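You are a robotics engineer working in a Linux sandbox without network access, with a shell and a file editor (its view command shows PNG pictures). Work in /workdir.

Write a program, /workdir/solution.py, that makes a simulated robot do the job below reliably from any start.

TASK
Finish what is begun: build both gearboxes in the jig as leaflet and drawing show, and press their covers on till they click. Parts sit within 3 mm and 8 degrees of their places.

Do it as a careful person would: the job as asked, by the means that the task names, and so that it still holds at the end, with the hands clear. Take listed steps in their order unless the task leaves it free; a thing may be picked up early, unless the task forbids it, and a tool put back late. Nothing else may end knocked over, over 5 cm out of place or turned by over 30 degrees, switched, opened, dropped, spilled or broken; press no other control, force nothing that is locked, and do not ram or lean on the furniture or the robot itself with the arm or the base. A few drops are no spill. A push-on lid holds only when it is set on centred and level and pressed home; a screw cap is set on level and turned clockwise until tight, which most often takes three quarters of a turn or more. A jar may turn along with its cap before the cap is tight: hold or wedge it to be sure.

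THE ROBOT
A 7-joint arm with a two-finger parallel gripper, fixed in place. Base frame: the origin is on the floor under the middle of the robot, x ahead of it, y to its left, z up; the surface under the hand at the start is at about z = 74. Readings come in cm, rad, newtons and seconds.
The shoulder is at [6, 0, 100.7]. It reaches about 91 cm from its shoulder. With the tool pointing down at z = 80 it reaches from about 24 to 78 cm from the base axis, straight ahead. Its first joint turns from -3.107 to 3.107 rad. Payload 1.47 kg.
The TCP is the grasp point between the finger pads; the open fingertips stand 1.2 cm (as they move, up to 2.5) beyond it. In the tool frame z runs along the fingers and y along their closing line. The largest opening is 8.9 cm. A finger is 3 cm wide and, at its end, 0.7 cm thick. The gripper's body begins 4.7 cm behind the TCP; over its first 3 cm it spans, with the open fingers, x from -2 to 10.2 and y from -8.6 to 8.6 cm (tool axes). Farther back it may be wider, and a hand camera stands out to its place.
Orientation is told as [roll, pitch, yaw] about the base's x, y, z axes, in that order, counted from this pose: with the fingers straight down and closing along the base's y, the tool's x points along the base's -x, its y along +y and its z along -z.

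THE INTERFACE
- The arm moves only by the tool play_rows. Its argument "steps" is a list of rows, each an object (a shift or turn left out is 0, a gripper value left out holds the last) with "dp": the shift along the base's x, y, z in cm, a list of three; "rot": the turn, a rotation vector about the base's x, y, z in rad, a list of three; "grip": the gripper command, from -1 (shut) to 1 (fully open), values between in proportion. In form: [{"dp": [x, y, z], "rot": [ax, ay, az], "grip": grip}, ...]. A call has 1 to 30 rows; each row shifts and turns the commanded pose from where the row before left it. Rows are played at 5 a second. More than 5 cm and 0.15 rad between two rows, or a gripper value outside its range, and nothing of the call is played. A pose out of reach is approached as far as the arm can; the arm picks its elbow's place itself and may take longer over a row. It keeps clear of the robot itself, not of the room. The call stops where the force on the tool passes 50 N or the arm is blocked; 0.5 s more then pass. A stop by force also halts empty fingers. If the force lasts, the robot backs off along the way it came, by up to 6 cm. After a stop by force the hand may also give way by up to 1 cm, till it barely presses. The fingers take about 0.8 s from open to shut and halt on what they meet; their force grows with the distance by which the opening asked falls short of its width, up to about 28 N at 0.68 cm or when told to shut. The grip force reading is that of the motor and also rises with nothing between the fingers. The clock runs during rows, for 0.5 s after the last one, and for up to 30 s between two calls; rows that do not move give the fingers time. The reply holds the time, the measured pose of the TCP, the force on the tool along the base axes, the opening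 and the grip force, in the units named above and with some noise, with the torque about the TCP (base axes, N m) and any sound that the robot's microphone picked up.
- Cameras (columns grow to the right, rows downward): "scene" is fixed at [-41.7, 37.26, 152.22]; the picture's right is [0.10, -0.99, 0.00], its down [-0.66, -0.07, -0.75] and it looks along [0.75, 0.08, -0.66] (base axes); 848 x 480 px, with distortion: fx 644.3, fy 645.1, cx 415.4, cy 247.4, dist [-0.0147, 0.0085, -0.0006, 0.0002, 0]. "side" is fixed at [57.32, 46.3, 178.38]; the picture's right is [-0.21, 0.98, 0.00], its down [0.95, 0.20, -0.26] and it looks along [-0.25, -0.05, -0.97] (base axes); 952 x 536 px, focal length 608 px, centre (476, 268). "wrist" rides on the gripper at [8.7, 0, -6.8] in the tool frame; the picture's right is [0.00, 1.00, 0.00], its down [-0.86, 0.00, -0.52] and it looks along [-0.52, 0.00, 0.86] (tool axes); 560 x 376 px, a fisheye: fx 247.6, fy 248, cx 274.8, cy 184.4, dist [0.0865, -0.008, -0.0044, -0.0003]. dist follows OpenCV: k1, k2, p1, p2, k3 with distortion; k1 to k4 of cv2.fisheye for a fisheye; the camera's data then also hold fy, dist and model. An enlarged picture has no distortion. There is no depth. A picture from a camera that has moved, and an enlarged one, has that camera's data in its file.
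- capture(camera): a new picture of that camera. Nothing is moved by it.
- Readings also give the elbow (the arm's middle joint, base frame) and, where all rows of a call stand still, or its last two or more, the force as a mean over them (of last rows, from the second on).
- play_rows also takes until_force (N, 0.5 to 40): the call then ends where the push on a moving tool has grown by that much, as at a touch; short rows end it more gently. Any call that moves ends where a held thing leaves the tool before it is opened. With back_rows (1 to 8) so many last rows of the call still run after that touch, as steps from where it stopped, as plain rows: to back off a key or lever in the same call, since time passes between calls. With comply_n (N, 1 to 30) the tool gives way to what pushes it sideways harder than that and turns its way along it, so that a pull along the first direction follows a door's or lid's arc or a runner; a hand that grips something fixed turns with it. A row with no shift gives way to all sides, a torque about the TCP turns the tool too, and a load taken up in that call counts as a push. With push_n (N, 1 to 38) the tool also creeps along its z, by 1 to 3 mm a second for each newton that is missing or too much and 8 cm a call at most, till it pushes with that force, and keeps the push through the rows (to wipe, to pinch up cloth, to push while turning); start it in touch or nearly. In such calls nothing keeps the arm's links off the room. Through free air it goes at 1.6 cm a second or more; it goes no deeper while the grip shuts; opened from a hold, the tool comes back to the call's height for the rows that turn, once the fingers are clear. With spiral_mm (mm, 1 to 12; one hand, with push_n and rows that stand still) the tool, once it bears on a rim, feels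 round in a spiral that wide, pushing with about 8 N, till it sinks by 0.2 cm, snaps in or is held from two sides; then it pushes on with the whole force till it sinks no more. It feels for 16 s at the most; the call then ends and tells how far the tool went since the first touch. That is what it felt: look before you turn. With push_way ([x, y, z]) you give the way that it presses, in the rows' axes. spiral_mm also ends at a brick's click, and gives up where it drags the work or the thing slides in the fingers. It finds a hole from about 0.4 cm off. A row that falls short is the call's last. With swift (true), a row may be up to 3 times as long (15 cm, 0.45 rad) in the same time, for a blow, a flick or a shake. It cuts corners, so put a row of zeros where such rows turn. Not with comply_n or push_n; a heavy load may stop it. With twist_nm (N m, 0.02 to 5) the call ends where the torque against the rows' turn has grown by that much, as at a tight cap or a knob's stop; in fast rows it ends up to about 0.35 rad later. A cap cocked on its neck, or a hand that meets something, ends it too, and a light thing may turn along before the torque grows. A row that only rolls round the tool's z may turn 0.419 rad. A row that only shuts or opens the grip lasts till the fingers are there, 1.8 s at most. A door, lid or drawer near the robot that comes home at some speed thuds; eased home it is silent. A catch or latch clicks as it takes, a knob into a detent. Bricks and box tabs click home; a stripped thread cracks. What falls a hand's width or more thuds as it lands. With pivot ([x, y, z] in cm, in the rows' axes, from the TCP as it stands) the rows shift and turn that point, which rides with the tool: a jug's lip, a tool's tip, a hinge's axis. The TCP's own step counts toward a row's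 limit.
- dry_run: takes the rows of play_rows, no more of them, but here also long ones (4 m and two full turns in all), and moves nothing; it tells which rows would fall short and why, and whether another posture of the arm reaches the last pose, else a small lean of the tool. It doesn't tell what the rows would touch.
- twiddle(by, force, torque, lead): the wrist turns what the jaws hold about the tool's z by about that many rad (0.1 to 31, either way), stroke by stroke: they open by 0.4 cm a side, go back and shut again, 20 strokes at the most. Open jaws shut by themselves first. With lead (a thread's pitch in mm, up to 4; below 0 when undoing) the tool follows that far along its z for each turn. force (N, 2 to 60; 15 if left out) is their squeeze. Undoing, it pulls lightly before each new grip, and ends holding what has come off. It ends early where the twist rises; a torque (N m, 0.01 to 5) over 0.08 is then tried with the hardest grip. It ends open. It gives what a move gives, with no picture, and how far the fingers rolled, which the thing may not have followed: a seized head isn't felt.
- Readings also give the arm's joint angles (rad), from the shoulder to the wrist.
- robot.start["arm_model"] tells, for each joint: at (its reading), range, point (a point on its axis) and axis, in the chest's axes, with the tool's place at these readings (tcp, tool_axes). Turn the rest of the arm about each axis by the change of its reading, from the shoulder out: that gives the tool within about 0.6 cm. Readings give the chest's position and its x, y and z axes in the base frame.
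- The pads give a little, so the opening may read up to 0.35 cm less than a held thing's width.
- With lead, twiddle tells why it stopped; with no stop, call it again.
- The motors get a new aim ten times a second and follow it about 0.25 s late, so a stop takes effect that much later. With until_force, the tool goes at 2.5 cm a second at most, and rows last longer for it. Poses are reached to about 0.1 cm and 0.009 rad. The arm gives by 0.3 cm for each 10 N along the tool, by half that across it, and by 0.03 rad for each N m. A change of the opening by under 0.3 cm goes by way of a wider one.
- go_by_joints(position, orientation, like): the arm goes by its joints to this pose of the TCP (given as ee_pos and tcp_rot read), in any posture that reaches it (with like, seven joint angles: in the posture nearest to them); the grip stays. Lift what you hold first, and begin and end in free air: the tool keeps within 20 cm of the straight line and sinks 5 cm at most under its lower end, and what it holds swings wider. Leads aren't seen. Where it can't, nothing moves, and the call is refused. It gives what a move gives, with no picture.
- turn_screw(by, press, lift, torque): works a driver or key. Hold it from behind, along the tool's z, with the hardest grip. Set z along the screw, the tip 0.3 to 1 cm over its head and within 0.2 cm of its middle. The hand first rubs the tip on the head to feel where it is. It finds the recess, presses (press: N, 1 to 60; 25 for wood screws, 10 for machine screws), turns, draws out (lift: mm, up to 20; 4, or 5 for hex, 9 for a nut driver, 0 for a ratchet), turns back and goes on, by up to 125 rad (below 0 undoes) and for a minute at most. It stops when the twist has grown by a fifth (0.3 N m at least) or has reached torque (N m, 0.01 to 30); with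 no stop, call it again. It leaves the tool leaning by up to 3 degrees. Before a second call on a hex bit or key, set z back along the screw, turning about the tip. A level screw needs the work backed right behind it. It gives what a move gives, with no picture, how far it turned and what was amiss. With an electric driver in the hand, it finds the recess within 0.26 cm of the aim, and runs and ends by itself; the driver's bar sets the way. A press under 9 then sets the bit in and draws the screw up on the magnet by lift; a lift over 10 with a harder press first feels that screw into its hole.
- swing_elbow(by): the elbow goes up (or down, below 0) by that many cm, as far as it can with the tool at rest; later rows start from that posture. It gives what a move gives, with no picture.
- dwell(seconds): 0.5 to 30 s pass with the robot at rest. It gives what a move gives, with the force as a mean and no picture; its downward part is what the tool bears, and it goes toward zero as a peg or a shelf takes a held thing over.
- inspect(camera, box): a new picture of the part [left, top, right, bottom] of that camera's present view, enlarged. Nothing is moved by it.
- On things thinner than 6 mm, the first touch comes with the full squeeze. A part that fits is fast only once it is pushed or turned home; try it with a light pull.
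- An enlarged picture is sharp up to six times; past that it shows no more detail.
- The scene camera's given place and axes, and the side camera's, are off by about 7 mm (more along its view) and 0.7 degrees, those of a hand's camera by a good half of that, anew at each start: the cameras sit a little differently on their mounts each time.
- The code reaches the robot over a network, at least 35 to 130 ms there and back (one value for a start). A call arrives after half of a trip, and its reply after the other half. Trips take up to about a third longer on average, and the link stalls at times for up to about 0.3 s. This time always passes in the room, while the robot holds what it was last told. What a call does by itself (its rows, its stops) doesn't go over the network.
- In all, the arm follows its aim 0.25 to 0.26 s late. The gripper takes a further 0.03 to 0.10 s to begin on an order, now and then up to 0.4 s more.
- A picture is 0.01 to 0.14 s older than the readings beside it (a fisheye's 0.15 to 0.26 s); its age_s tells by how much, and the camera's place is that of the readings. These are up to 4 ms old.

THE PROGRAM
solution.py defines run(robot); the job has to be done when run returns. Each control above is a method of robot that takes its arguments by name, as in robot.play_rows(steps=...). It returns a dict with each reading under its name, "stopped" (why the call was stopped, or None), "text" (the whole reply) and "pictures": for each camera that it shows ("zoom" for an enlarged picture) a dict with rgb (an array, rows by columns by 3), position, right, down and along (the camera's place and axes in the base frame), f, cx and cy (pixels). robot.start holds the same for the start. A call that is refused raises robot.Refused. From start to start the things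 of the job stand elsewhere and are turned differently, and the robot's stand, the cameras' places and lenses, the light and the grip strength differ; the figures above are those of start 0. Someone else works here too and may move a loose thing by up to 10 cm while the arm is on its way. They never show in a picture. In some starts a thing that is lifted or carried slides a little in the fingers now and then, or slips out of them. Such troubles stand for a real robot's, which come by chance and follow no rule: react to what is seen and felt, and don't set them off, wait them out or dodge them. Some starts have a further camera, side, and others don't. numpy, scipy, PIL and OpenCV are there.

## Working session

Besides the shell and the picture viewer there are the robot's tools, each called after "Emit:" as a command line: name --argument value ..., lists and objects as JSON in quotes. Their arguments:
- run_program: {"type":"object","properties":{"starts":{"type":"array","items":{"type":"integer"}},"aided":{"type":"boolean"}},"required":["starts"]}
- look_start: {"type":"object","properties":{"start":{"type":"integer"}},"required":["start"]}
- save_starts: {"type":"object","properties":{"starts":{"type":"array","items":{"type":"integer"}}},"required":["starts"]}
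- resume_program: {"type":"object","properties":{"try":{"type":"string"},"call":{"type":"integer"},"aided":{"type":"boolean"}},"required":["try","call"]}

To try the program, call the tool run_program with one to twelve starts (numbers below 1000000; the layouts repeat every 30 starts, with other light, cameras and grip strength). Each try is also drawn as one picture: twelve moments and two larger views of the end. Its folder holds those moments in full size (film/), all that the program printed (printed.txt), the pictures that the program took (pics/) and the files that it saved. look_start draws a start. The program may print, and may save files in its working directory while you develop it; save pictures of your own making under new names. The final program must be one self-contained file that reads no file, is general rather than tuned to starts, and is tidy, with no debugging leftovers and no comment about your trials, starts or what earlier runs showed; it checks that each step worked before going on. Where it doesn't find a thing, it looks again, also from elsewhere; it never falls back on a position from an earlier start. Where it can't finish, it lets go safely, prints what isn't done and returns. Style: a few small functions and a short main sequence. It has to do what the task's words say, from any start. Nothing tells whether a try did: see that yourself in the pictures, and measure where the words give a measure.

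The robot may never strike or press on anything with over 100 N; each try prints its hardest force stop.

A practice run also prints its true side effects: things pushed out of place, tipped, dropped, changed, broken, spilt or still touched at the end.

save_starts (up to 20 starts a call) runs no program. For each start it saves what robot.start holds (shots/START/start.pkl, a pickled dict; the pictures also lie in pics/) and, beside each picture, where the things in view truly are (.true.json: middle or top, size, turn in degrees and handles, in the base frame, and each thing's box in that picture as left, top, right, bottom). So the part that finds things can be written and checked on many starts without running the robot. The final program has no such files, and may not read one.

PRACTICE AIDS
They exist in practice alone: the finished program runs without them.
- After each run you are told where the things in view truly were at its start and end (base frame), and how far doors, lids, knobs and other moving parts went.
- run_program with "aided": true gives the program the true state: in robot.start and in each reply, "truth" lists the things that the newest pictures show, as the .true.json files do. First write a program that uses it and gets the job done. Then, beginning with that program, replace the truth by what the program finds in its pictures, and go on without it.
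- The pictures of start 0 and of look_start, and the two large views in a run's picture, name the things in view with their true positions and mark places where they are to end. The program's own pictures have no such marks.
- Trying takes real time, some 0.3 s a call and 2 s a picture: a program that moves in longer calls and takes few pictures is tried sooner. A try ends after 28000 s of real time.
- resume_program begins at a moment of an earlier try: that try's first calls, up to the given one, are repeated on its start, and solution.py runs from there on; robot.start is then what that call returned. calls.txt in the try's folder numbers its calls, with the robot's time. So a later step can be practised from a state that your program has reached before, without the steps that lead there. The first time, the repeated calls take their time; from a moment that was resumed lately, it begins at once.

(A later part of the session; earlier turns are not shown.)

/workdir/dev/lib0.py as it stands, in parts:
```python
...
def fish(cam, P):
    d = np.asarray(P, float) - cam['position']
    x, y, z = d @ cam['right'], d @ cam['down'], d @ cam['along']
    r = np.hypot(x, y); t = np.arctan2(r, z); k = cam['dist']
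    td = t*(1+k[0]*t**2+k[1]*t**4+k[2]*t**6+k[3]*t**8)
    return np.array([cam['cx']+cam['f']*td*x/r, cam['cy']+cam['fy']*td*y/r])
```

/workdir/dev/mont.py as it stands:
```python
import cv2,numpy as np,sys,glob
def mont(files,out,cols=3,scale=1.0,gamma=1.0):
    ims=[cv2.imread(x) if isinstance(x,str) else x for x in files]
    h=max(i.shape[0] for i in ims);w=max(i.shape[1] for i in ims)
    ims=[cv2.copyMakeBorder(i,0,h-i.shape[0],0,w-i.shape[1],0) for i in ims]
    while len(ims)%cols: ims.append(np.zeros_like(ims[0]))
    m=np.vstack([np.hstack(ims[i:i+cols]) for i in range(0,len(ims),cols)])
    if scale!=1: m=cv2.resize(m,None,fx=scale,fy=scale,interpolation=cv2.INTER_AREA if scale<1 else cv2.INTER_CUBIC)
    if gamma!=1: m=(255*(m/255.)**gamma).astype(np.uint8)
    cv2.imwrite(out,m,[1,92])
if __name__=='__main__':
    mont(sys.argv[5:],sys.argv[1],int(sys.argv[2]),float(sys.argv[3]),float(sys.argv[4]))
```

View /workdir/v/a.jpg

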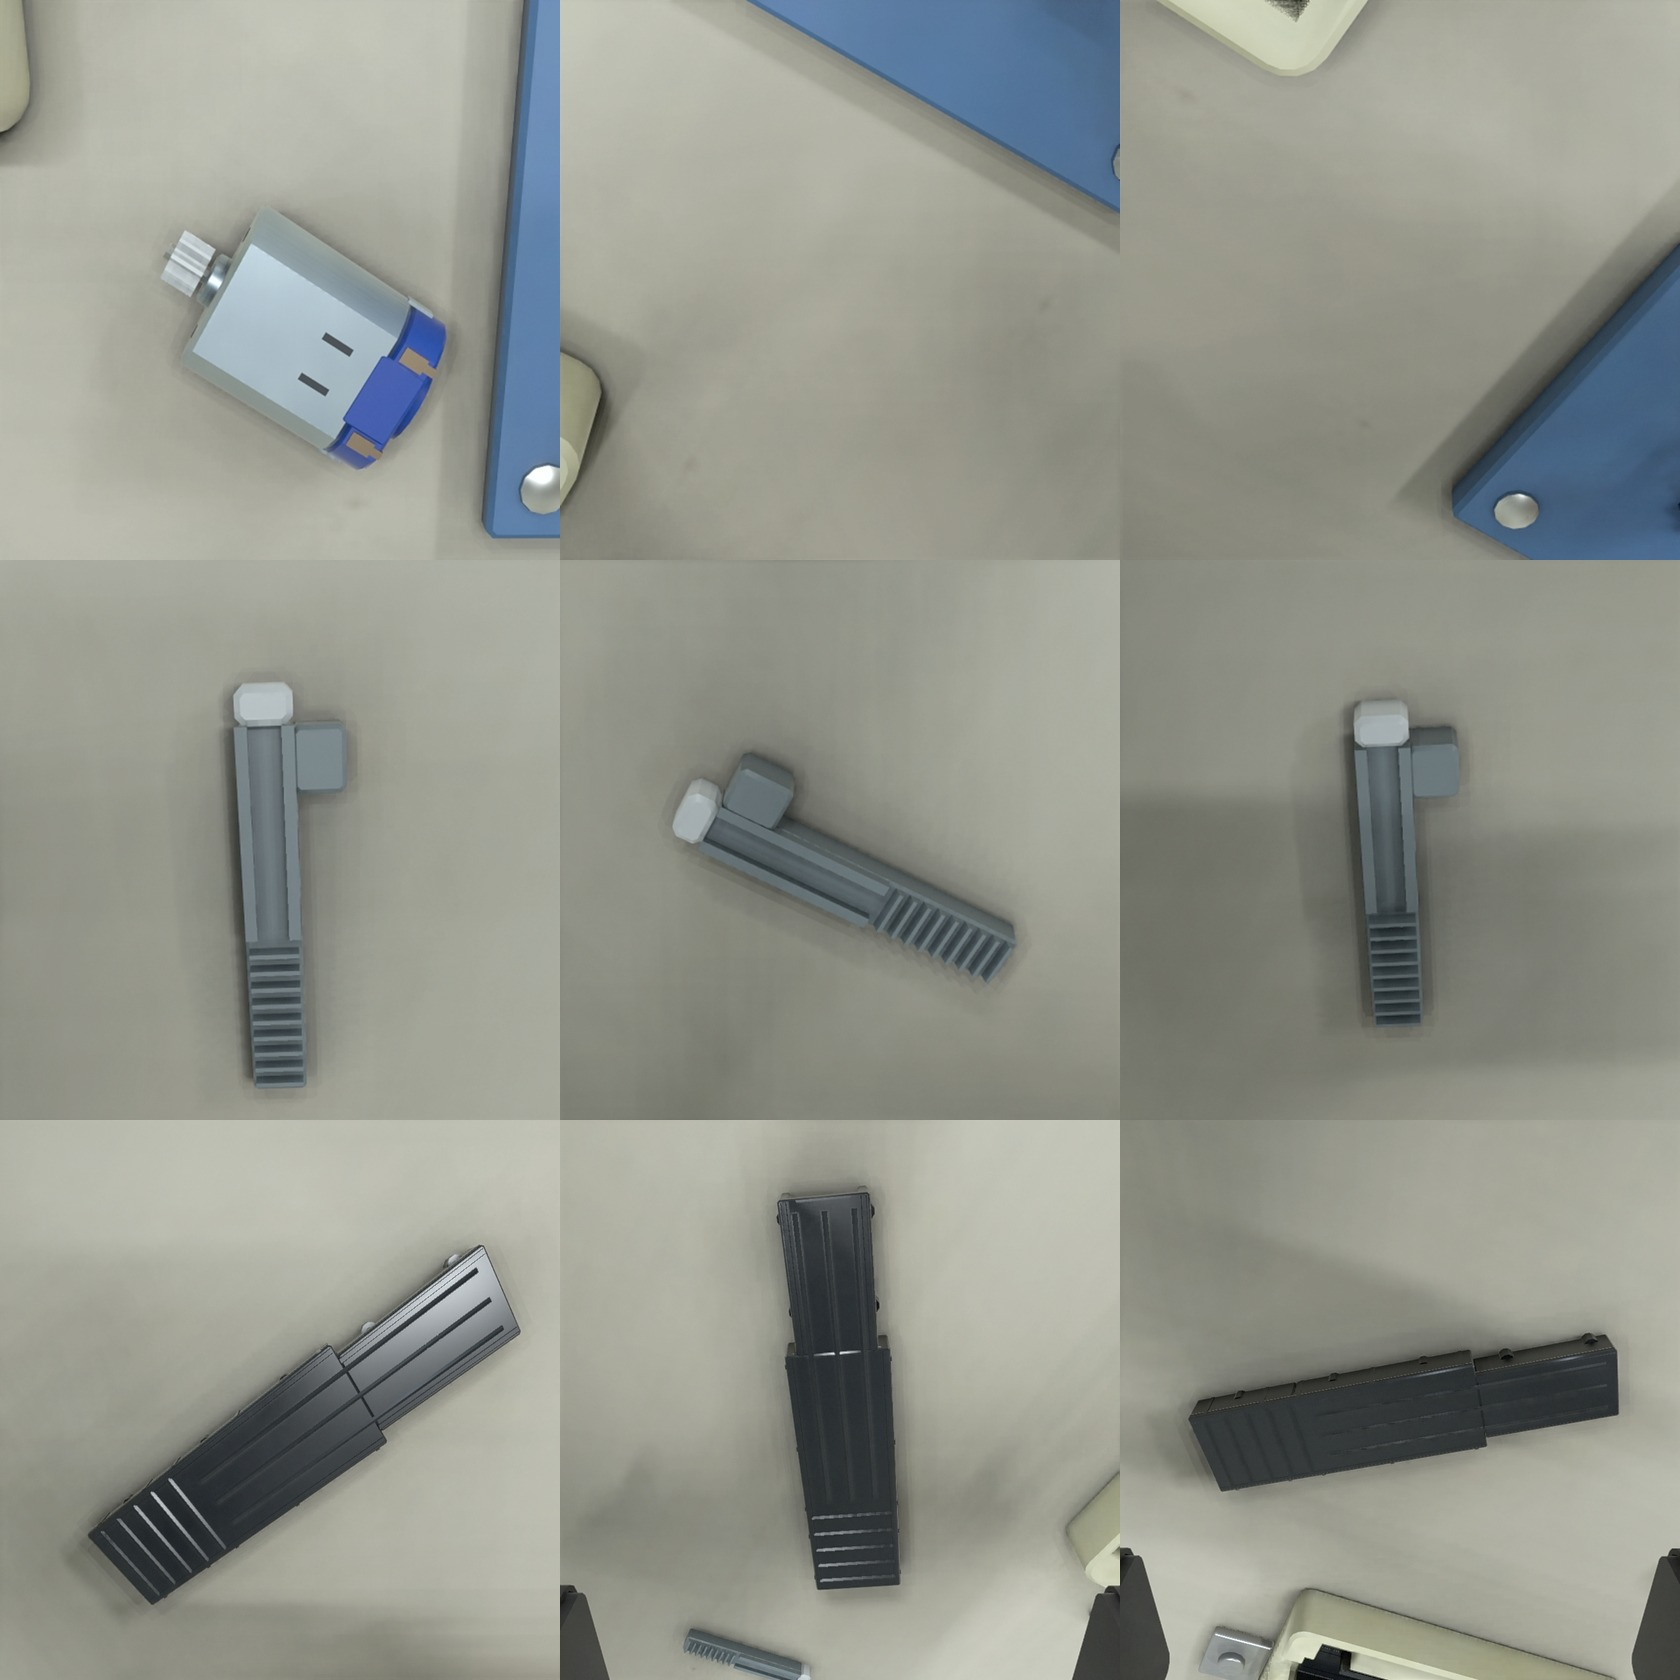

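View /workdir/v/b.jpg

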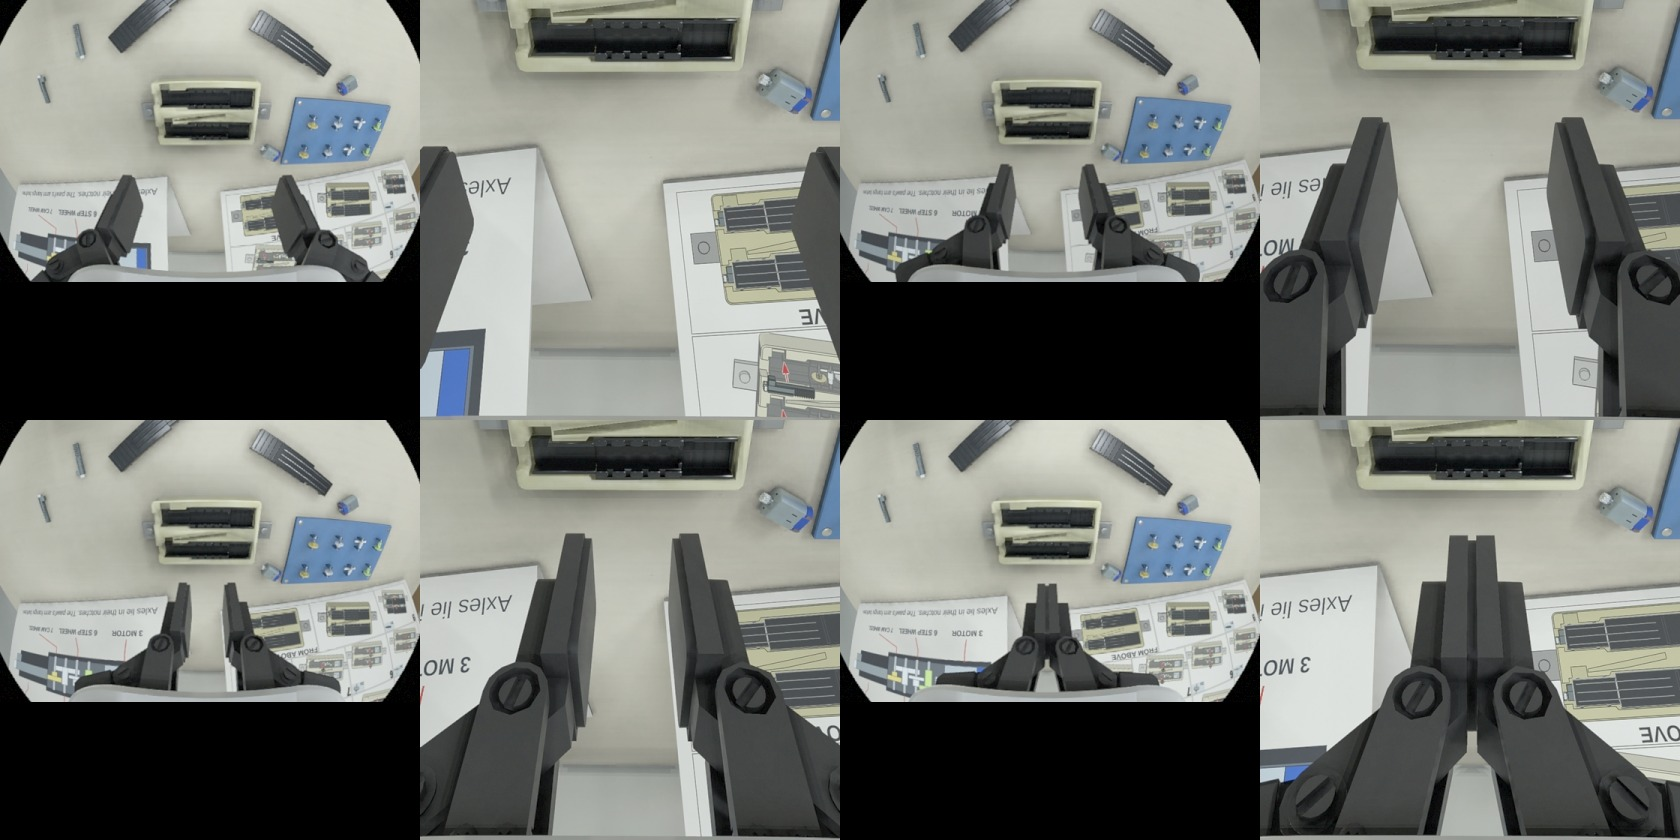

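```bash
cd /workdir; cat > dev/geo.py <<'E'
import numpy as np, cv2, pickle
from scipy.spatial.transform import Rotation as Rot
from scipy.optimize import least_squares
np.set_printoptions(precision=3,suppress=True,linewidth=200)
class Cam:
    def __init__(s,pic,corr=np.zeros(6)):
        s.pic=pic; s.rgb=pic['rgb']
        A=np.array([pic['right'],pic['down'],pic['along']]).T
        U,_,V=np.linalg.svd(A); A=U@V
        s.p=np.array(pic['position'])+A@corr[:3]; s.A=A@Rot.from_rotvec(corr[3:6]).as_matrix()
        s.f=np.array([pic['f'],pic.get('fy',pic['f'])]); s.c=np.array([pic['cx'],pic['cy']]); s.fish=pic.get('model')=='fisheye'
    def proj(s,P):
        q=(np.asarray(P,float)-s.p)@s.A
        if s.fish:
            r=np.hypot(q[...,0],q[...,1]); t=np.arctan2(r,q[...,2]); k=s.pic['dist']
            td=t*(1+k[0]*t**2+k[1]*t**4+k[2]*t**6+k[3]*t**8)
            return s.c+s.f*q[...,:2]*(td/r)[...,None]
        return s.c+s.f*q[...,:2]/q[...,2:]
    def ray(s,uv):
        x=(np.asarray(uv,float)-s.c)/s.f
        if s.fish:
            td=np.linalg.norm(x,axis=-1); t=td.copy(); k=s.pic['dist']
            for _ in range(20): t=td/(1+k[0]*t**2+k[1]*t**4+k[2]*t**6+k[3]*t**8)
            x=x*(np.tan(t)/td)[...,None]
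        return np.concatenate([x,np.ones_like(x[...,:1])],-1)@s.A.T
    def onz(s,uv,z):
        d=s.ray(uv); return s.p+d*((z-s.p[2])/d[...,2])[...,None]
    def ortho(s,c,yaw,w,h,res):
        u=np.array([np.cos(np.radians(yaw)),np.sin(np.radians(yaw)),0]); v=np.cross([0,0,1],u)
        a=(np.arange(int(w/res))+.5)*res-w/2; b=h/2-(np.arange(int(h/res))+.5)*res
        P=np.asarray(c)+a[None,:,None]*u+b[:,None,None]*v
        m=s.proj(P).astype(np.float32)
        return cv2.remap(s.rgb,m[...,0],m[...,1],cv2.INTER_CUBIC)
def grid(im,w,h,res,gamma=0.6):
    im=np.ascontiguousarray((255*(im/255.)**gamma).astype(np.uint8)[...,::-1])
    for k in np.arange(-40,41)/2:
        x=int(round((k+w/2)/res)); y=int(round((h/2-k)/res))
        L=12 if k==int(k) else 6
        for yy in (0,im.shape[0]-L): cv2.line(im,(x,yy),(x,yy+L),(0,0,255),1)
        for xx in (0,im.shape[1]-L): cv2.line(im,(xx,y),(xx+L,y),(0,0,255),1)
        if k==int(k):
            cv2.putText(im,f'{k:.0f}',(x+2,24),0,.45,(0,0,255)); cv2.putText(im,f'{k:.0f}',(14,y+4),0,.45,(0,0,255))
    return im
def tri(cams,uvs):
    A=np.zeros((3,3));b=np.zeros(3)
    for c,uv in zip(cams,uvs):
        d=c.ray(uv);d/=np.linalg.norm(d);M=np.eye(3)-np.outer(d,d);A+=M;b+=M@c.p
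    P=np.linalg.solve(A,b); return P,[np.round(c.proj(P)-uv,1) for c,uv in zip(cams,uvs)]
E
cat > /tmp/cal.py <<'E'
import sys; sys.path.insert(0,'dev')
from geo import *
from mont import mont
S=pickle.load(open('dev/cal3.pkl','rb'))
T=np.array([48.1,12.3,74.4]); obs=[]; ims=[]
for i in range(14):
    c=Cam(S[i]['pic'])
    for k,(a,b) in enumerate([(1,1),(1,-1),(-1,-1),(-1,1)]):
        P=T+[a*4.5,b*8.5,0]; uv=c.proj(P)
        if not(10<uv[0]<c.rgb.shape[1]-10 and 10<uv[1]<c.rgb.shape[0]-10): continue
        o=c.ortho(P,0,2.4,2.4,0.02).astype(float)
        bl=(o[...,2]-o[...,0])/(o.sum(-1)+1)
        m=(bl<0.5*np.percentile(bl,80)).astype(np.uint8)
        n,l,st,ce=cv2.connectedComponentsWithStats(m)
        for j in range(1,n):
            if 400<st[j,4]<1500 and st[j,0]>0 and st[j,1]>0 and st[j,0]+st[j,2]<120 and st[j,1]+st[j,3]<120:
                Q=P+[(ce[j,0]+.5)*.02-1.2,1.2-(ce[j,1]+.5)*.02,0]; obs.append((i,k,c.proj(Q),st[j,4]))
        ims.append(o.astype(np.uint8)[...,::-1])
mont(ims,'v/a.jpg',12)
print(len(obs),[o[3] for o in obs])
for sel,name in [(lambda i:i%2==1,'zoom'),(lambda i:i%2==0,'fish'),(lambda i:True,'all')]:
    O=[o for o in obs if sel(o[0])]
    def res(x):
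        return np.concatenate([(Cam(S[i]['pic'],x[:6]).proj(x[6+3*k:9+3*k])-uv)/S[i]['pic']['f']*20 for i,k,uv,_ in O])
    x0=np.r_[np.zeros(6),np.array([T+[a*4.5,b*8.5,0] for a,b in [(1,1),(1,-1),(-1,-1),(-1,1)]]).ravel()]
    r=least_squares(res,x0); print(name,len(O),r.x[:3],np.degrees(r.x[3:6]),'\n',r.x[6:].reshape(4,3),'rms cm',r.fun.std(), np.sqrt(np.diag(np.linalg.inv(r.jac.T@r.jac)))[:9]*r.fun.std())
    np.save(f'/tmp/corr_{name}.npy',r.x[:6])
E
python3 /tmp/cal.py
```

```text
48 [np.int32(1062), np.int32(963), np.int32(909), np.int32(975), np.int32(943), np.int32(892), np.int32(845), np.int32(882), np.int32(968), np.int32(950), np.int32(886), np.int32(963), np.int32(925), np.int32(889), np.int32(833), np.int32(915), np.int32(927), np.int32(937), np.int32(873), np.int32(824), np.int32(872), np.int32(977), np.int32(926), np.int32(893), np.int32(989), np.int32(879), np.int32(835), np.int32(970), np.int32(881), np.int32(870), np.int32(875), np.int32(992), np.int32(882), np.int32(820), np.int32(1007), np.int32(928), np.int32(846), np.int32(904), np.int32(940), np.int32(892), np.int32(812), np.int32(851), np.int32(962), np.int32(959), np.int32(970), np.int32(956), np.int32(899), np.int32(885)]
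zoom 27 [ 0.019 -0.209 -0.354] [-0.259 -0.319 -0.163] 
 [[52.942 21.111 74.719]
 [52.943  3.516 74.791]
 [43.156  3.501 74.797]
 [43.114 21.09  74.702]] rms cm 0.01348759620239975 [0.019 0.022 0.026 0.001 0.001 0.001 0.017 0.015 0.027]
fish 21 [ 0.048 -0.205 -0.398] [-0.342 -0.319 -0.258] 
 [[52.929 21.134 74.707]
 [52.888  3.536 74.882]
 [43.149  3.466 74.765]
 [43.079 21.096 74.679]] rms cm 0.011499978370802303 [0.022 0.024 0.024 0.001 0.001 0.002 0.018 0.017 0.034]
all 48 [ 0.042 -0.182 -0.392] [-0.248 -0.351 -0.224] 
 [[52.935 21.123 74.734]
 [52.94   3.514 74.829]
 [43.153  3.489 74.811]
 [43.097 21.096 74.695]] rms cm 0.02160524484766448 [0.024 0.027 0.03  0.001 0.001 0.002 0.02  0.019 0.035]
```

View /workdir/v/a.jpg

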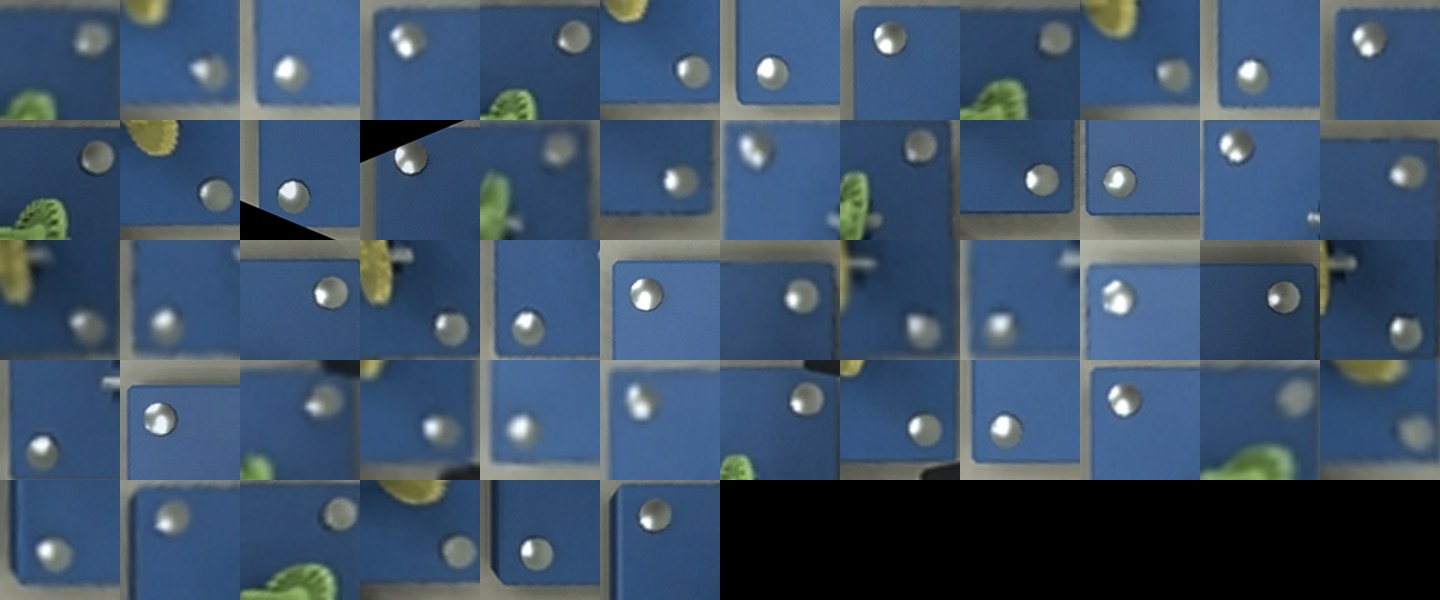

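```bash
cd /workdir; cat >> /tmp/cal.py <<'E'
O=[o for o in obs if o[0]%2==1]
def res(x):
    R=Rot.from_euler('z',x[9]).as_matrix()
    PP=[x[6:9]+R@[a*4.9*x[10],b*8.8*x[10],0] for a,b in [(1,1),(1,-1),(-1,-1),(-1,1)]]
    return np.concatenate([(Cam(S[i]['pic'],x[:6]).proj(PP[k])-uv)/S[i]['pic']['f']*20 for i,k,uv,_ in O])
r=least_squares(res,np.r_[np.zeros(6),T,0,1]); print(r.x,np.degrees(r.x[3:6]),r.fun.std(),np.sqrt(np.diag(np.linalg.inv(r.jac.T@r.jac)))*r.fun.std())
np.save('dev/corr3.npy',r.x[:6])
for (i,k,_,_),e in zip(O,r.fun.reshape(-1,2)): print(i,k,e,end='; ')
E
python3 /tmp/cal.py | tail -3
cat > /tmp/m.py <<'E'
import sys; sys.path.insert(0,'dev')
from geo import *
from mont import mont
import json,glob
corr=np.load('dev/corr3.npy')
S=pickle.load(open('dev/cal3.pkl','rb'))
def load(f):
    d=json.load(open(f[:-3]+'json')); d['rgb']=cv2.imread(f)[...,::-1].copy(); return d
Z=[load(f) for f in sorted(glob.glob('runs/004_start3/pics/*zoom.png'))]
H=[42.4,-9.1,76.0]
ims=[grid(Cam(p,corr).ortho(H,-90,14,4,.008),14,4,.008,.5) for p in (Z[1],Z[2],Z[4])]
mont(ims,'v/a.jpg',1)
E
python3 /tmp/m.py
```

```text
 [43.097 21.096 74.695]] rms cm 0.02160524484766448 [0.024 0.027 0.03  0.001 0.001 0.002 0.02  0.019 0.035]
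[-0.004 -0.203 -0.35  -0.004 -0.005 -0.001 48.04  12.293 74.755  0.     1.   ] [-0.244 -0.274 -0.035] 0.016457388390566294 [0.019 0.024 0.03  0.001 0.001 0.001 0.004 0.004 0.026 0.001 0.002]
1 0 [ 0.014 -0.003]; 1 1 [0.004 0.003]; 1 2 [-0.006  0.   ]; 1 3 [0.032 0.013]; 3 0 [ 0.036 -0.024]; 3 1 [ 0.032 -0.015]; 3 2 [ 0.028 -0.02 ]; 5 0 [-0.007 -0.004]; 5 1 [-0.042 -0.013]; 5 2 [-0.025 -0.026]; 5 3 [-0.029  0.014]; 7 0 [-0.004  0.013]; 7 1 [-0.004 -0.007]; 7 2 [ 0.011 -0.001]; 7 3 [0.002 0.008]; 9 0 [-0.019  0.018]; 9 1 [-0.021  0.001]; 9 2 [-0.006 -0.002]; 9 3 [-0.021  0.009]; 11 0 [ 0.01  -0.008]; 11 1 [ 0.013 -0.001]; 11 2 [0.015 0.004]; 11 3 [0.019 0.017]; 13 0 [-0.008 -0.001]; 13 1 [-0.007  0.005]; 13 2 [-0.02   0.011]; 13 3 [-0.     0.019]; 
```

View /workdir/v/a.jpg

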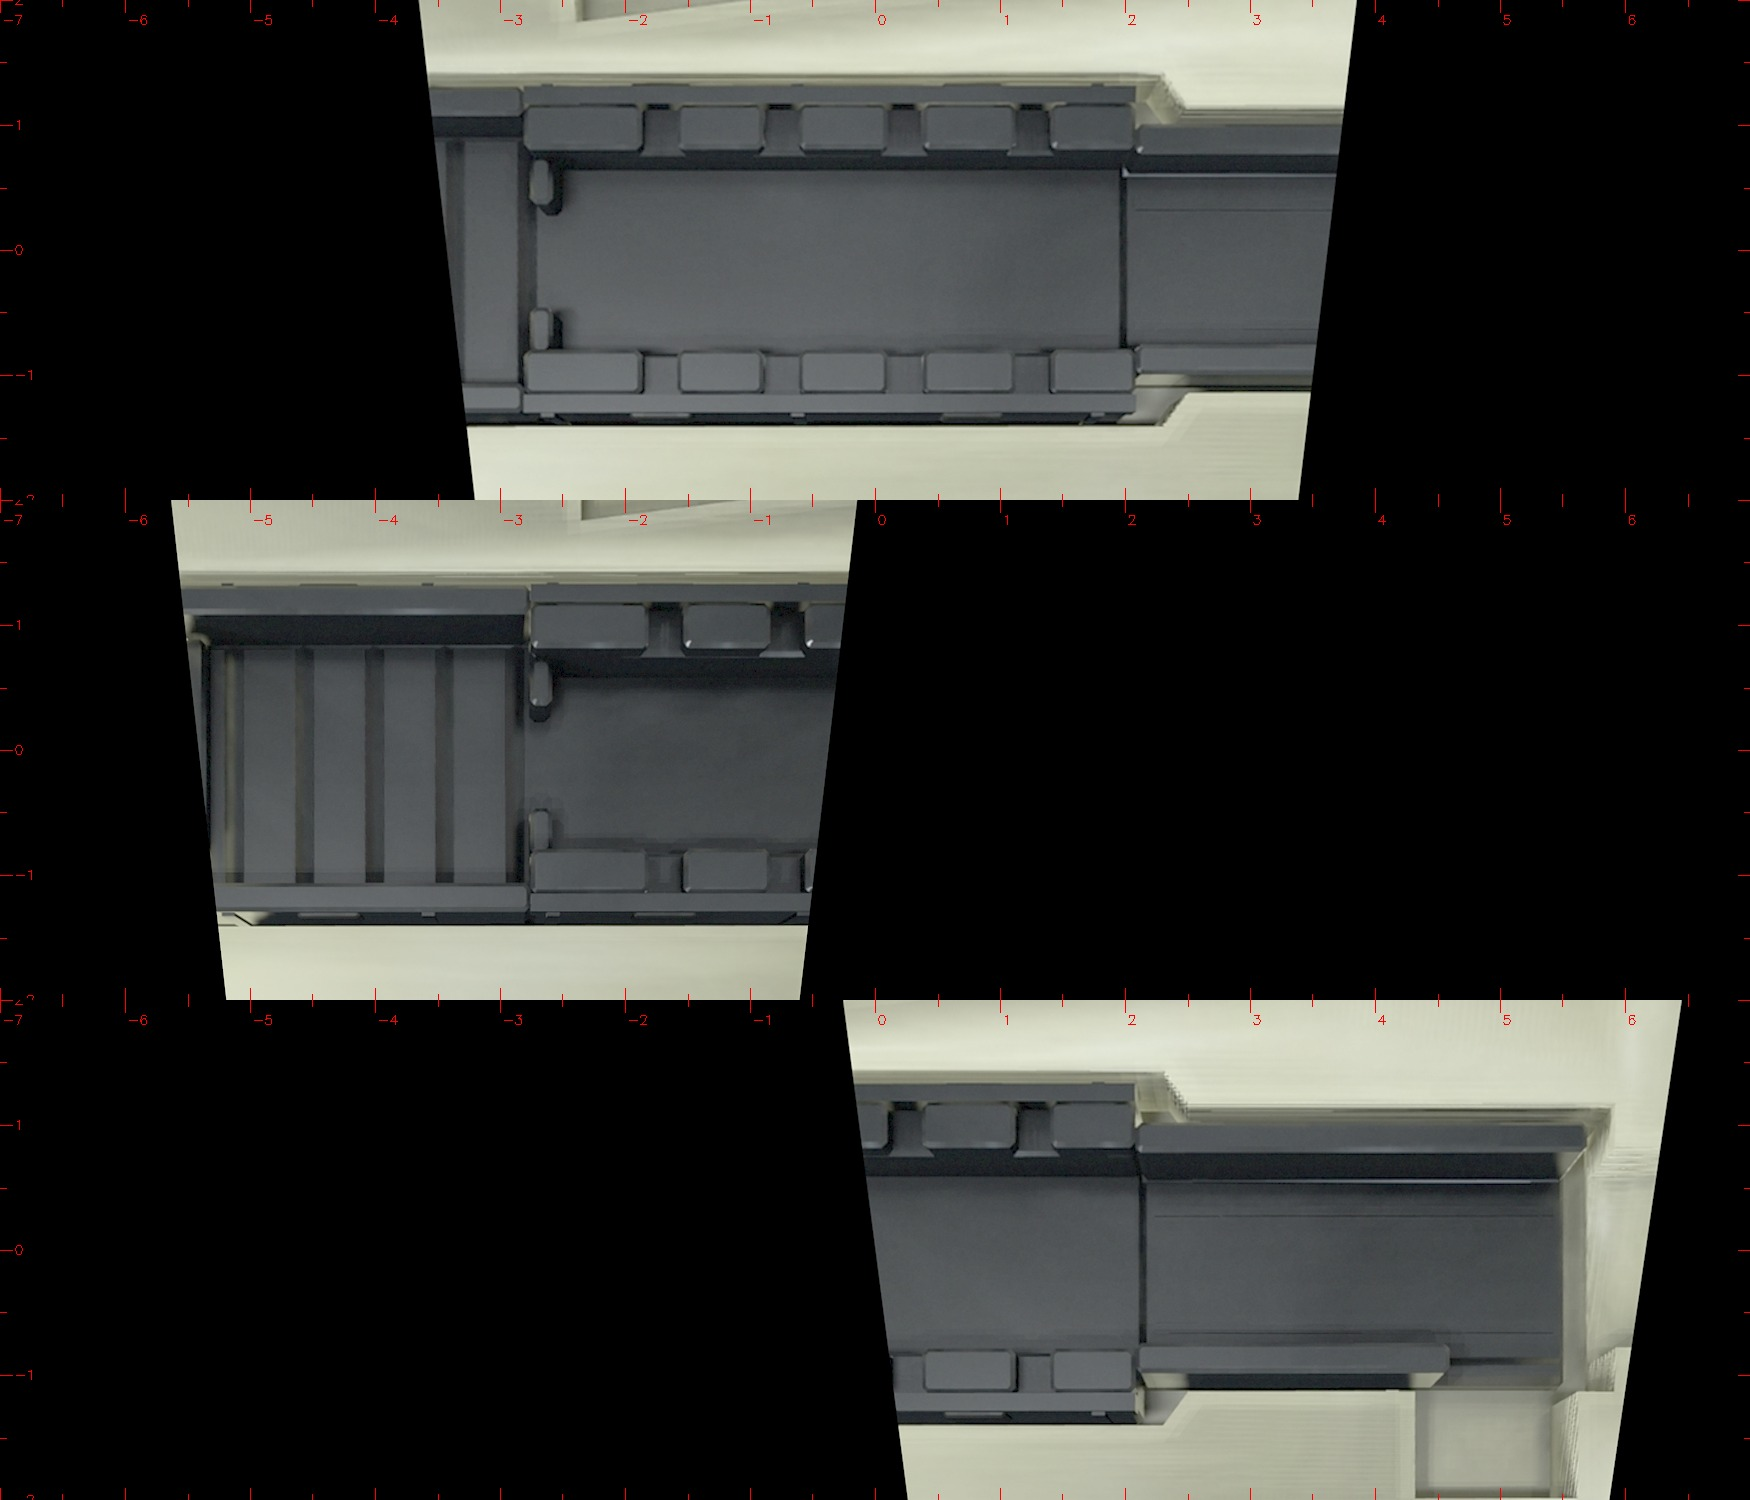

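```bash
cd /workdir; cat > /tmp/m2.py <<'E'
exec(open('/tmp/m.py').read().split('H=[')[0])
im=cv2.imread('runs/003_start7/pics/009_zoom.png')[...,::-1]
src=np.float32([[26,262],[517.5,135.5],[514,288],[44,414]])
dst=np.float32([[-5.7,1.3],[2.08,1.3],[2.08,-1.3],[-5.7,-1.3]])
res=.008
Hm=cv2.getPerspectiveTransform(src,np.float32([[(x+7)/res,(2-y)/res] for x,y in dst]))
d=grid(cv2.warpPerspective(im,Hm,(1750,500),flags=cv2.INTER_CUBIC),14,4,res,.8)
def o(p,c,yaw,w=3.5): return grid(Cam(p,corr).ortho(c,yaw,w,4,res),w,4,res,.9)
row=np.hstack([o(Z[6],[45.6,18.9,75.6],-90),o(Z[6],[45.6,14.5,75.6],-90),o(Z[7],[45.6,10.1,75.6],-90),o(Z[7],[45.6,5.7,75.6],-90)])
row2=np.hstack([o(S[35]['pic'],[50.9,.2,75.4],-122,5),o(S[38]['pic'],[39.9,-33.9,74.6],-178,6)])
mont([d,row,row2],'v/a.jpg',1)
E
python3 /tmp/m2.py
```

```text
(no output)
```

View /workdir/v/a.jpg

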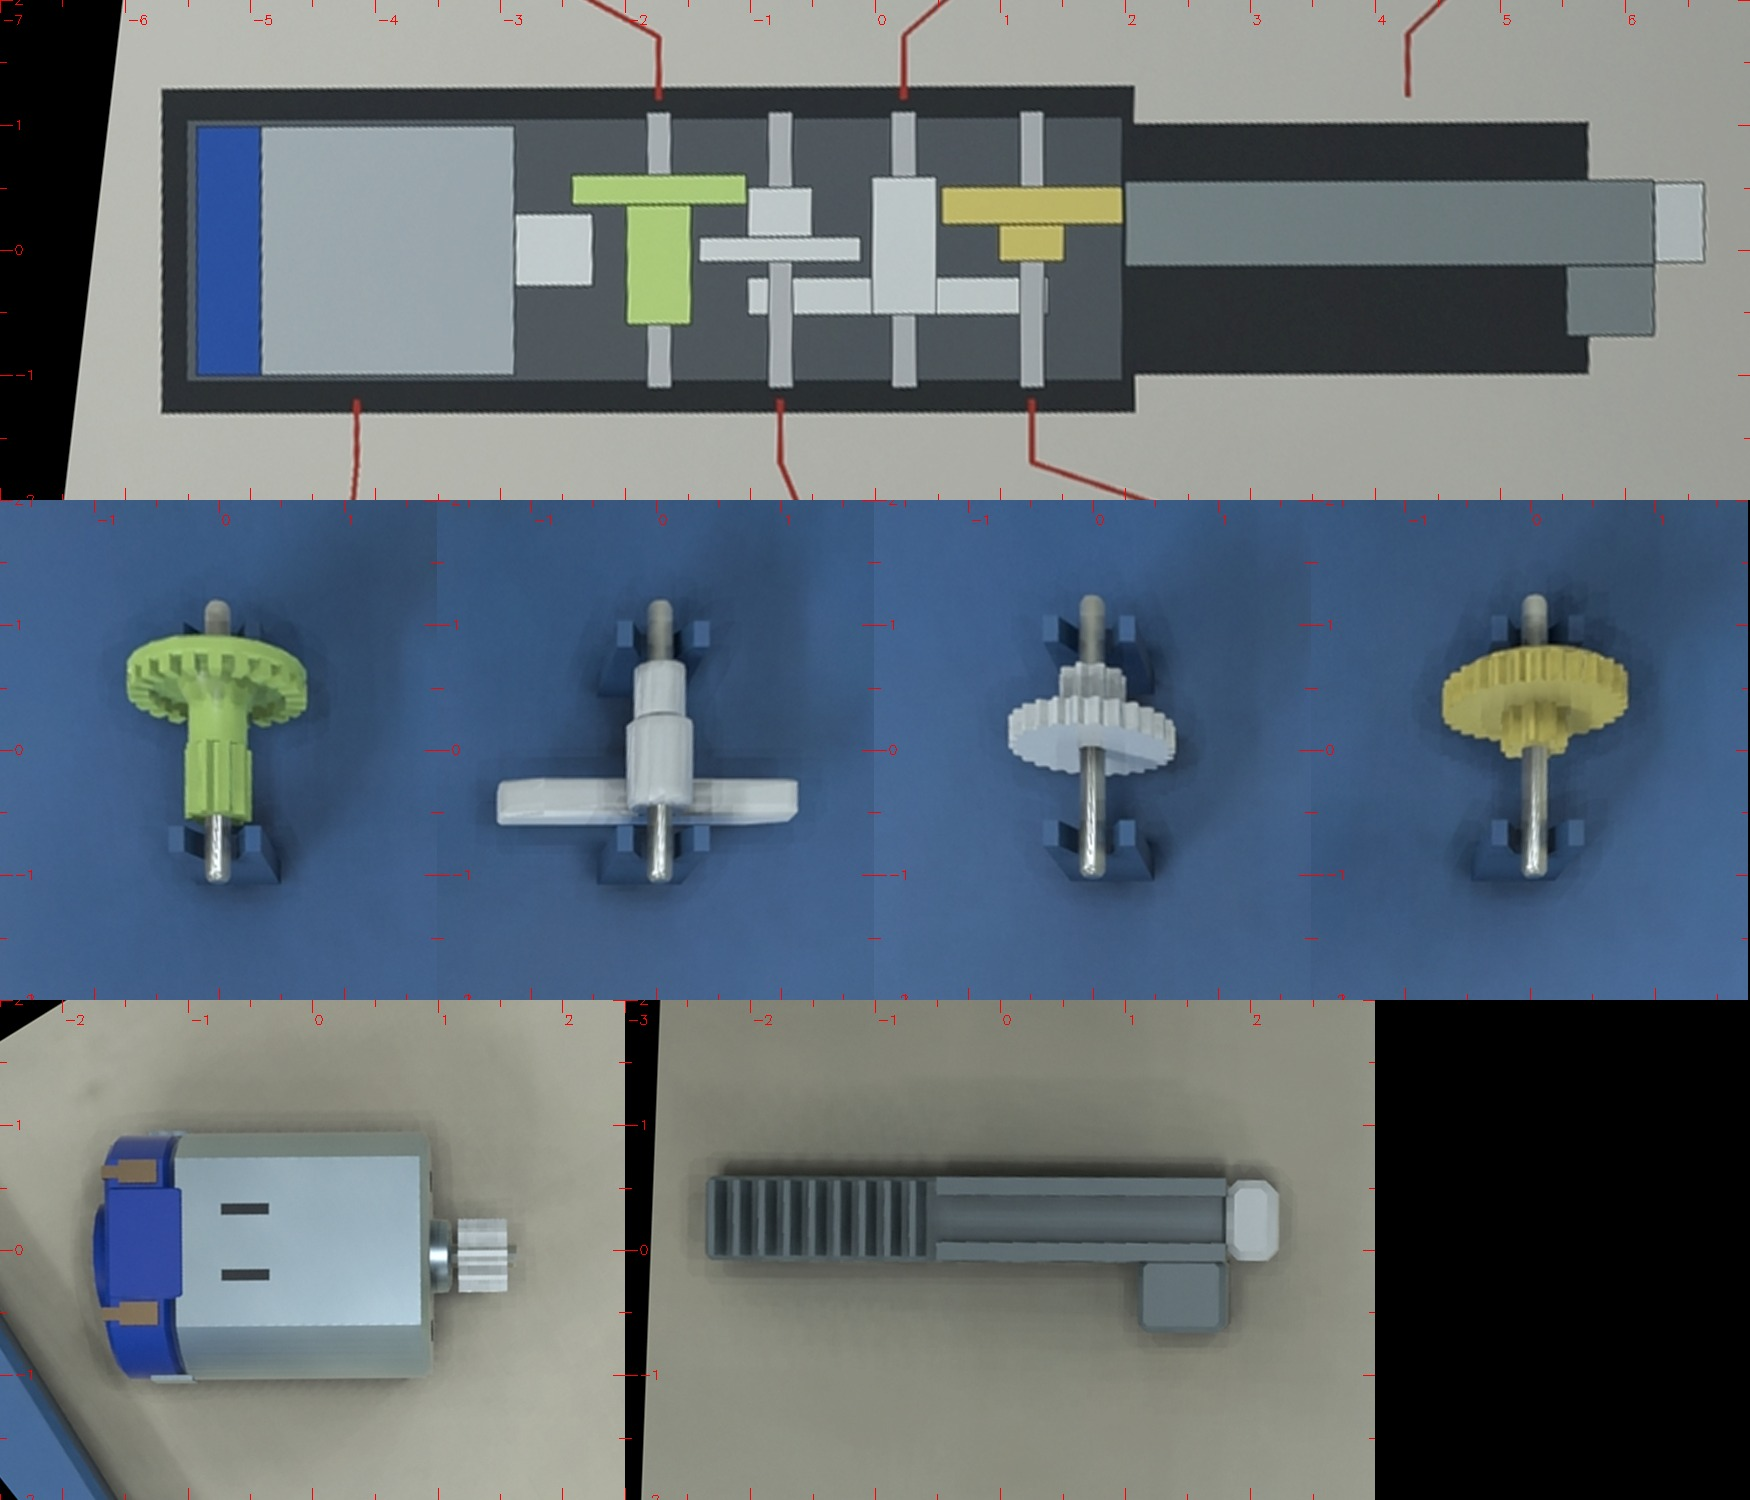

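```bash
cd /workdir; cat > dev/lib1.py <<'E'
import numpy as np, cv2, pickle
from scipy.spatial.transform import Rotation as Rot
np.set_printoptions(precision=3,suppress=True,linewidth=200)
def rz(deg): return Rot.from_euler('z', deg, degrees=True).as_matrix()
class Arm:
    def __init__(s, robot):
        s.r = robot; s.last = robot.start; s.grip = 1.0; s.sync()
    def sync(s): s.cp, s.cR = s.pos, s.rot
    @property
    def pos(s): return np.array(s.last['ee_pos'], float)
    @property
    def rot(s): return Rot.from_euler('xyz', s.last['tcp_rot']).as_matrix()
    def rows(s, steps, **k):
        s.last = s.r.play_rows(steps=steps, **k); return s.last
    def move(s, p=None, R=None, grip=None, step=4.0, hold=1, **k):
        d = np.zeros(3) if p is None else np.array(p, float) - s.cp
        rv = np.zeros(3) if R is None else Rot.from_matrix(R @ s.cR.T).as_rotvec()
        n = int(max(1, np.ceil(np.linalg.norm(d)/step), np.ceil(np.linalg.norm(rv)/0.14)))
        if grip is not None: s.grip = grip
        rows = [dict(dp=(d/n).tolist(), rot=(rv/n).tolist(), grip=s.grip) for _ in range(n)] + [dict(grip=s.grip)]*hold
        s.cp = s.cp + d; s.cR = Rot.from_rotvec(rv).as_matrix() @ s.cR
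        for i in range(0, len(rows), 30):
            s.rows(rows[i:i+30], **k)
            if s.last['stopped']: s.sync(); break
        return s.last
    def err(s): return np.r_[(s.pos-s.cp)*10, Rot.from_matrix(s.rot@s.cR.T).as_rotvec()*1000].round(1)
def G(w): return w/8.9*2-1
def fish(cam, P):
    d = np.asarray(P, float) - cam['position']
    x, y, z = d @ cam['right'], d @ cam['down'], d @ cam['along']
    r = np.hypot(x, y); t = np.arctan2(r, z); k = cam['dist']
    td = t*(1+k[0]*t**2+k[1]*t**4+k[2]*t**6+k[3]*t**8)
    return np.array([cam['cx']+cam['f']*td*x/r, cam['cy']+cam['fy']*td*y/r])
E
cat dev/lib1.py > solution.py; cat >> solution.py <<'E'
def run(robot):
    a = Arm(robot); out=open('log.txt','w')
    def P(*x): print(*x,file=out,flush=True)
    rng = np.random.default_rng(0)
    for i in range(8):
        t = np.array([44,-9,84])+rng.uniform(-3,3,3)
        a.move(t+[0,0,3], rz(rng.uniform(-90,0)), hold=0); e0=a.err()
        a.move(t, step=0.5, hold=0); e1=a.err()
        a.move(hold=3); P('ff', e0, e1, a.err())
    a.move([44,-9,84], rz(0), hold=3)
    for ax in range(3):
        for i in range(10):
            d=np.zeros(3); d[ax]=0.04
            a.move(a.cp+d, hold=0); P('ramp',ax,a.err(), a.last['joint angles'])
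    a.move([45,-22,80], rz(0))
    for w in (0.05,0.7,2.2,3.0,4.5,8.9):
        a.move([45,-22,77.2], grip=G(w), hold=4)
        r=a.move([45,-22,74.5], step=0.1, until_force=2.0)
        P(w, r['stopped'], r['ee_pos'], r['ft_force'], r['grip_width'], r['time'])
        r=a.move(hold=2); P('   ', r['ee_pos'], r['ft_force'], a.err())
        if w<0.1: P(r['text'])
E
```

```text
(no output)
```

Emit:
run_program --starts '[3]'

```text
start 3: the program ran to its end; ended at 100 s after 74 calls; force stops 0; side effects: none; picture: runs/006_start3/film.png
truly, at the start (base frame, cm): housing half middle [46.8, -9.1, 75.4], turned -90.0 degrees; can motor middle [39.8, 10.6, 74.8], turned 126.0 degrees; crown wheel middle [50.6, 18.9, 75.6], turned -90.0 degrees; stop pawl middle [50.6, 14.5, 75.5], turned -90.0 degrees; step wheel middle [50.6, 10.1, 75.6], turned -90.0 degrees; cam wheel middle [50.6, 5.7, 75.6], turned -90.0 degrees; slide rack middle [39.9, -33.9, 74.3], turned -178.0 degrees; housing half middle [42.4, -9.1, 75.4], turned -90.0 degrees; can motor middle [50.9, 0.2, 74.8], turned -122.0 degrees; crown wheel middle [45.6, 18.9, 75.6], turned -90.0 degrees; stop pawl middle [45.6, 14.5, 75.5], turned -90.0 degrees; step wheel middle [45.6, 10.1, 75.6], turned -90.0 degrees; cam wheel middle [45.6, 5.7, 75.6], turned -90.0 degrees; slide rack middle [34.3, -25.7, 74.3], turned 5.0 degrees; housing cover middle [32.2, -15.4, 74.5], turned 125.0 degrees; housing cover middle [35.7, 1.4, 74.5], turned 63.0 degrees
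truly, at the end (base frame, cm): housing half middle [46.8, -9.1, 75.4], turned -90.0 degrees; can motor middle [39.8, 10.6, 74.8], turned 126.0 degrees; crown wheel middle [50.6, 18.9, 75.6], turned -90.0 degrees; stop pawl middle [50.6, 14.5, 75.5], turned -90.0 degrees; step wheel middle [50.6, 10.1, 75.6], turned -90.0 degrees; cam wheel middle [50.6, 5.7, 75.6], turned -90.0 degrees; slide rack middle [39.9, -33.9, 74.3], turned -178.0 degrees; housing half middle [42.4, -9.1, 75.4], turned -90.0 degrees; can motor middle [50.9, 0.2, 74.8], turned -122.0 degrees; crown wheel middle [45.6, 18.9, 75.6], turned -90.0 degrees; stop pawl middle [45.6, 14.5, 75.5], turned -90.0 degrees; step wheel middle [45.6, 10.1, 75.6], turned -90.0 degrees; cam wheel middle [45.6, 5.7, 75.6], turned -90.0 degrees; slide rack middle [34.3, -25.7, 74.3], turned 5.0 degrees; housing cover middle [32.2, -15.4, 74.5], turned 125.0 degrees; housing cover middle [35.7, 1.4, 74.5], turned 63.0 degrees
```

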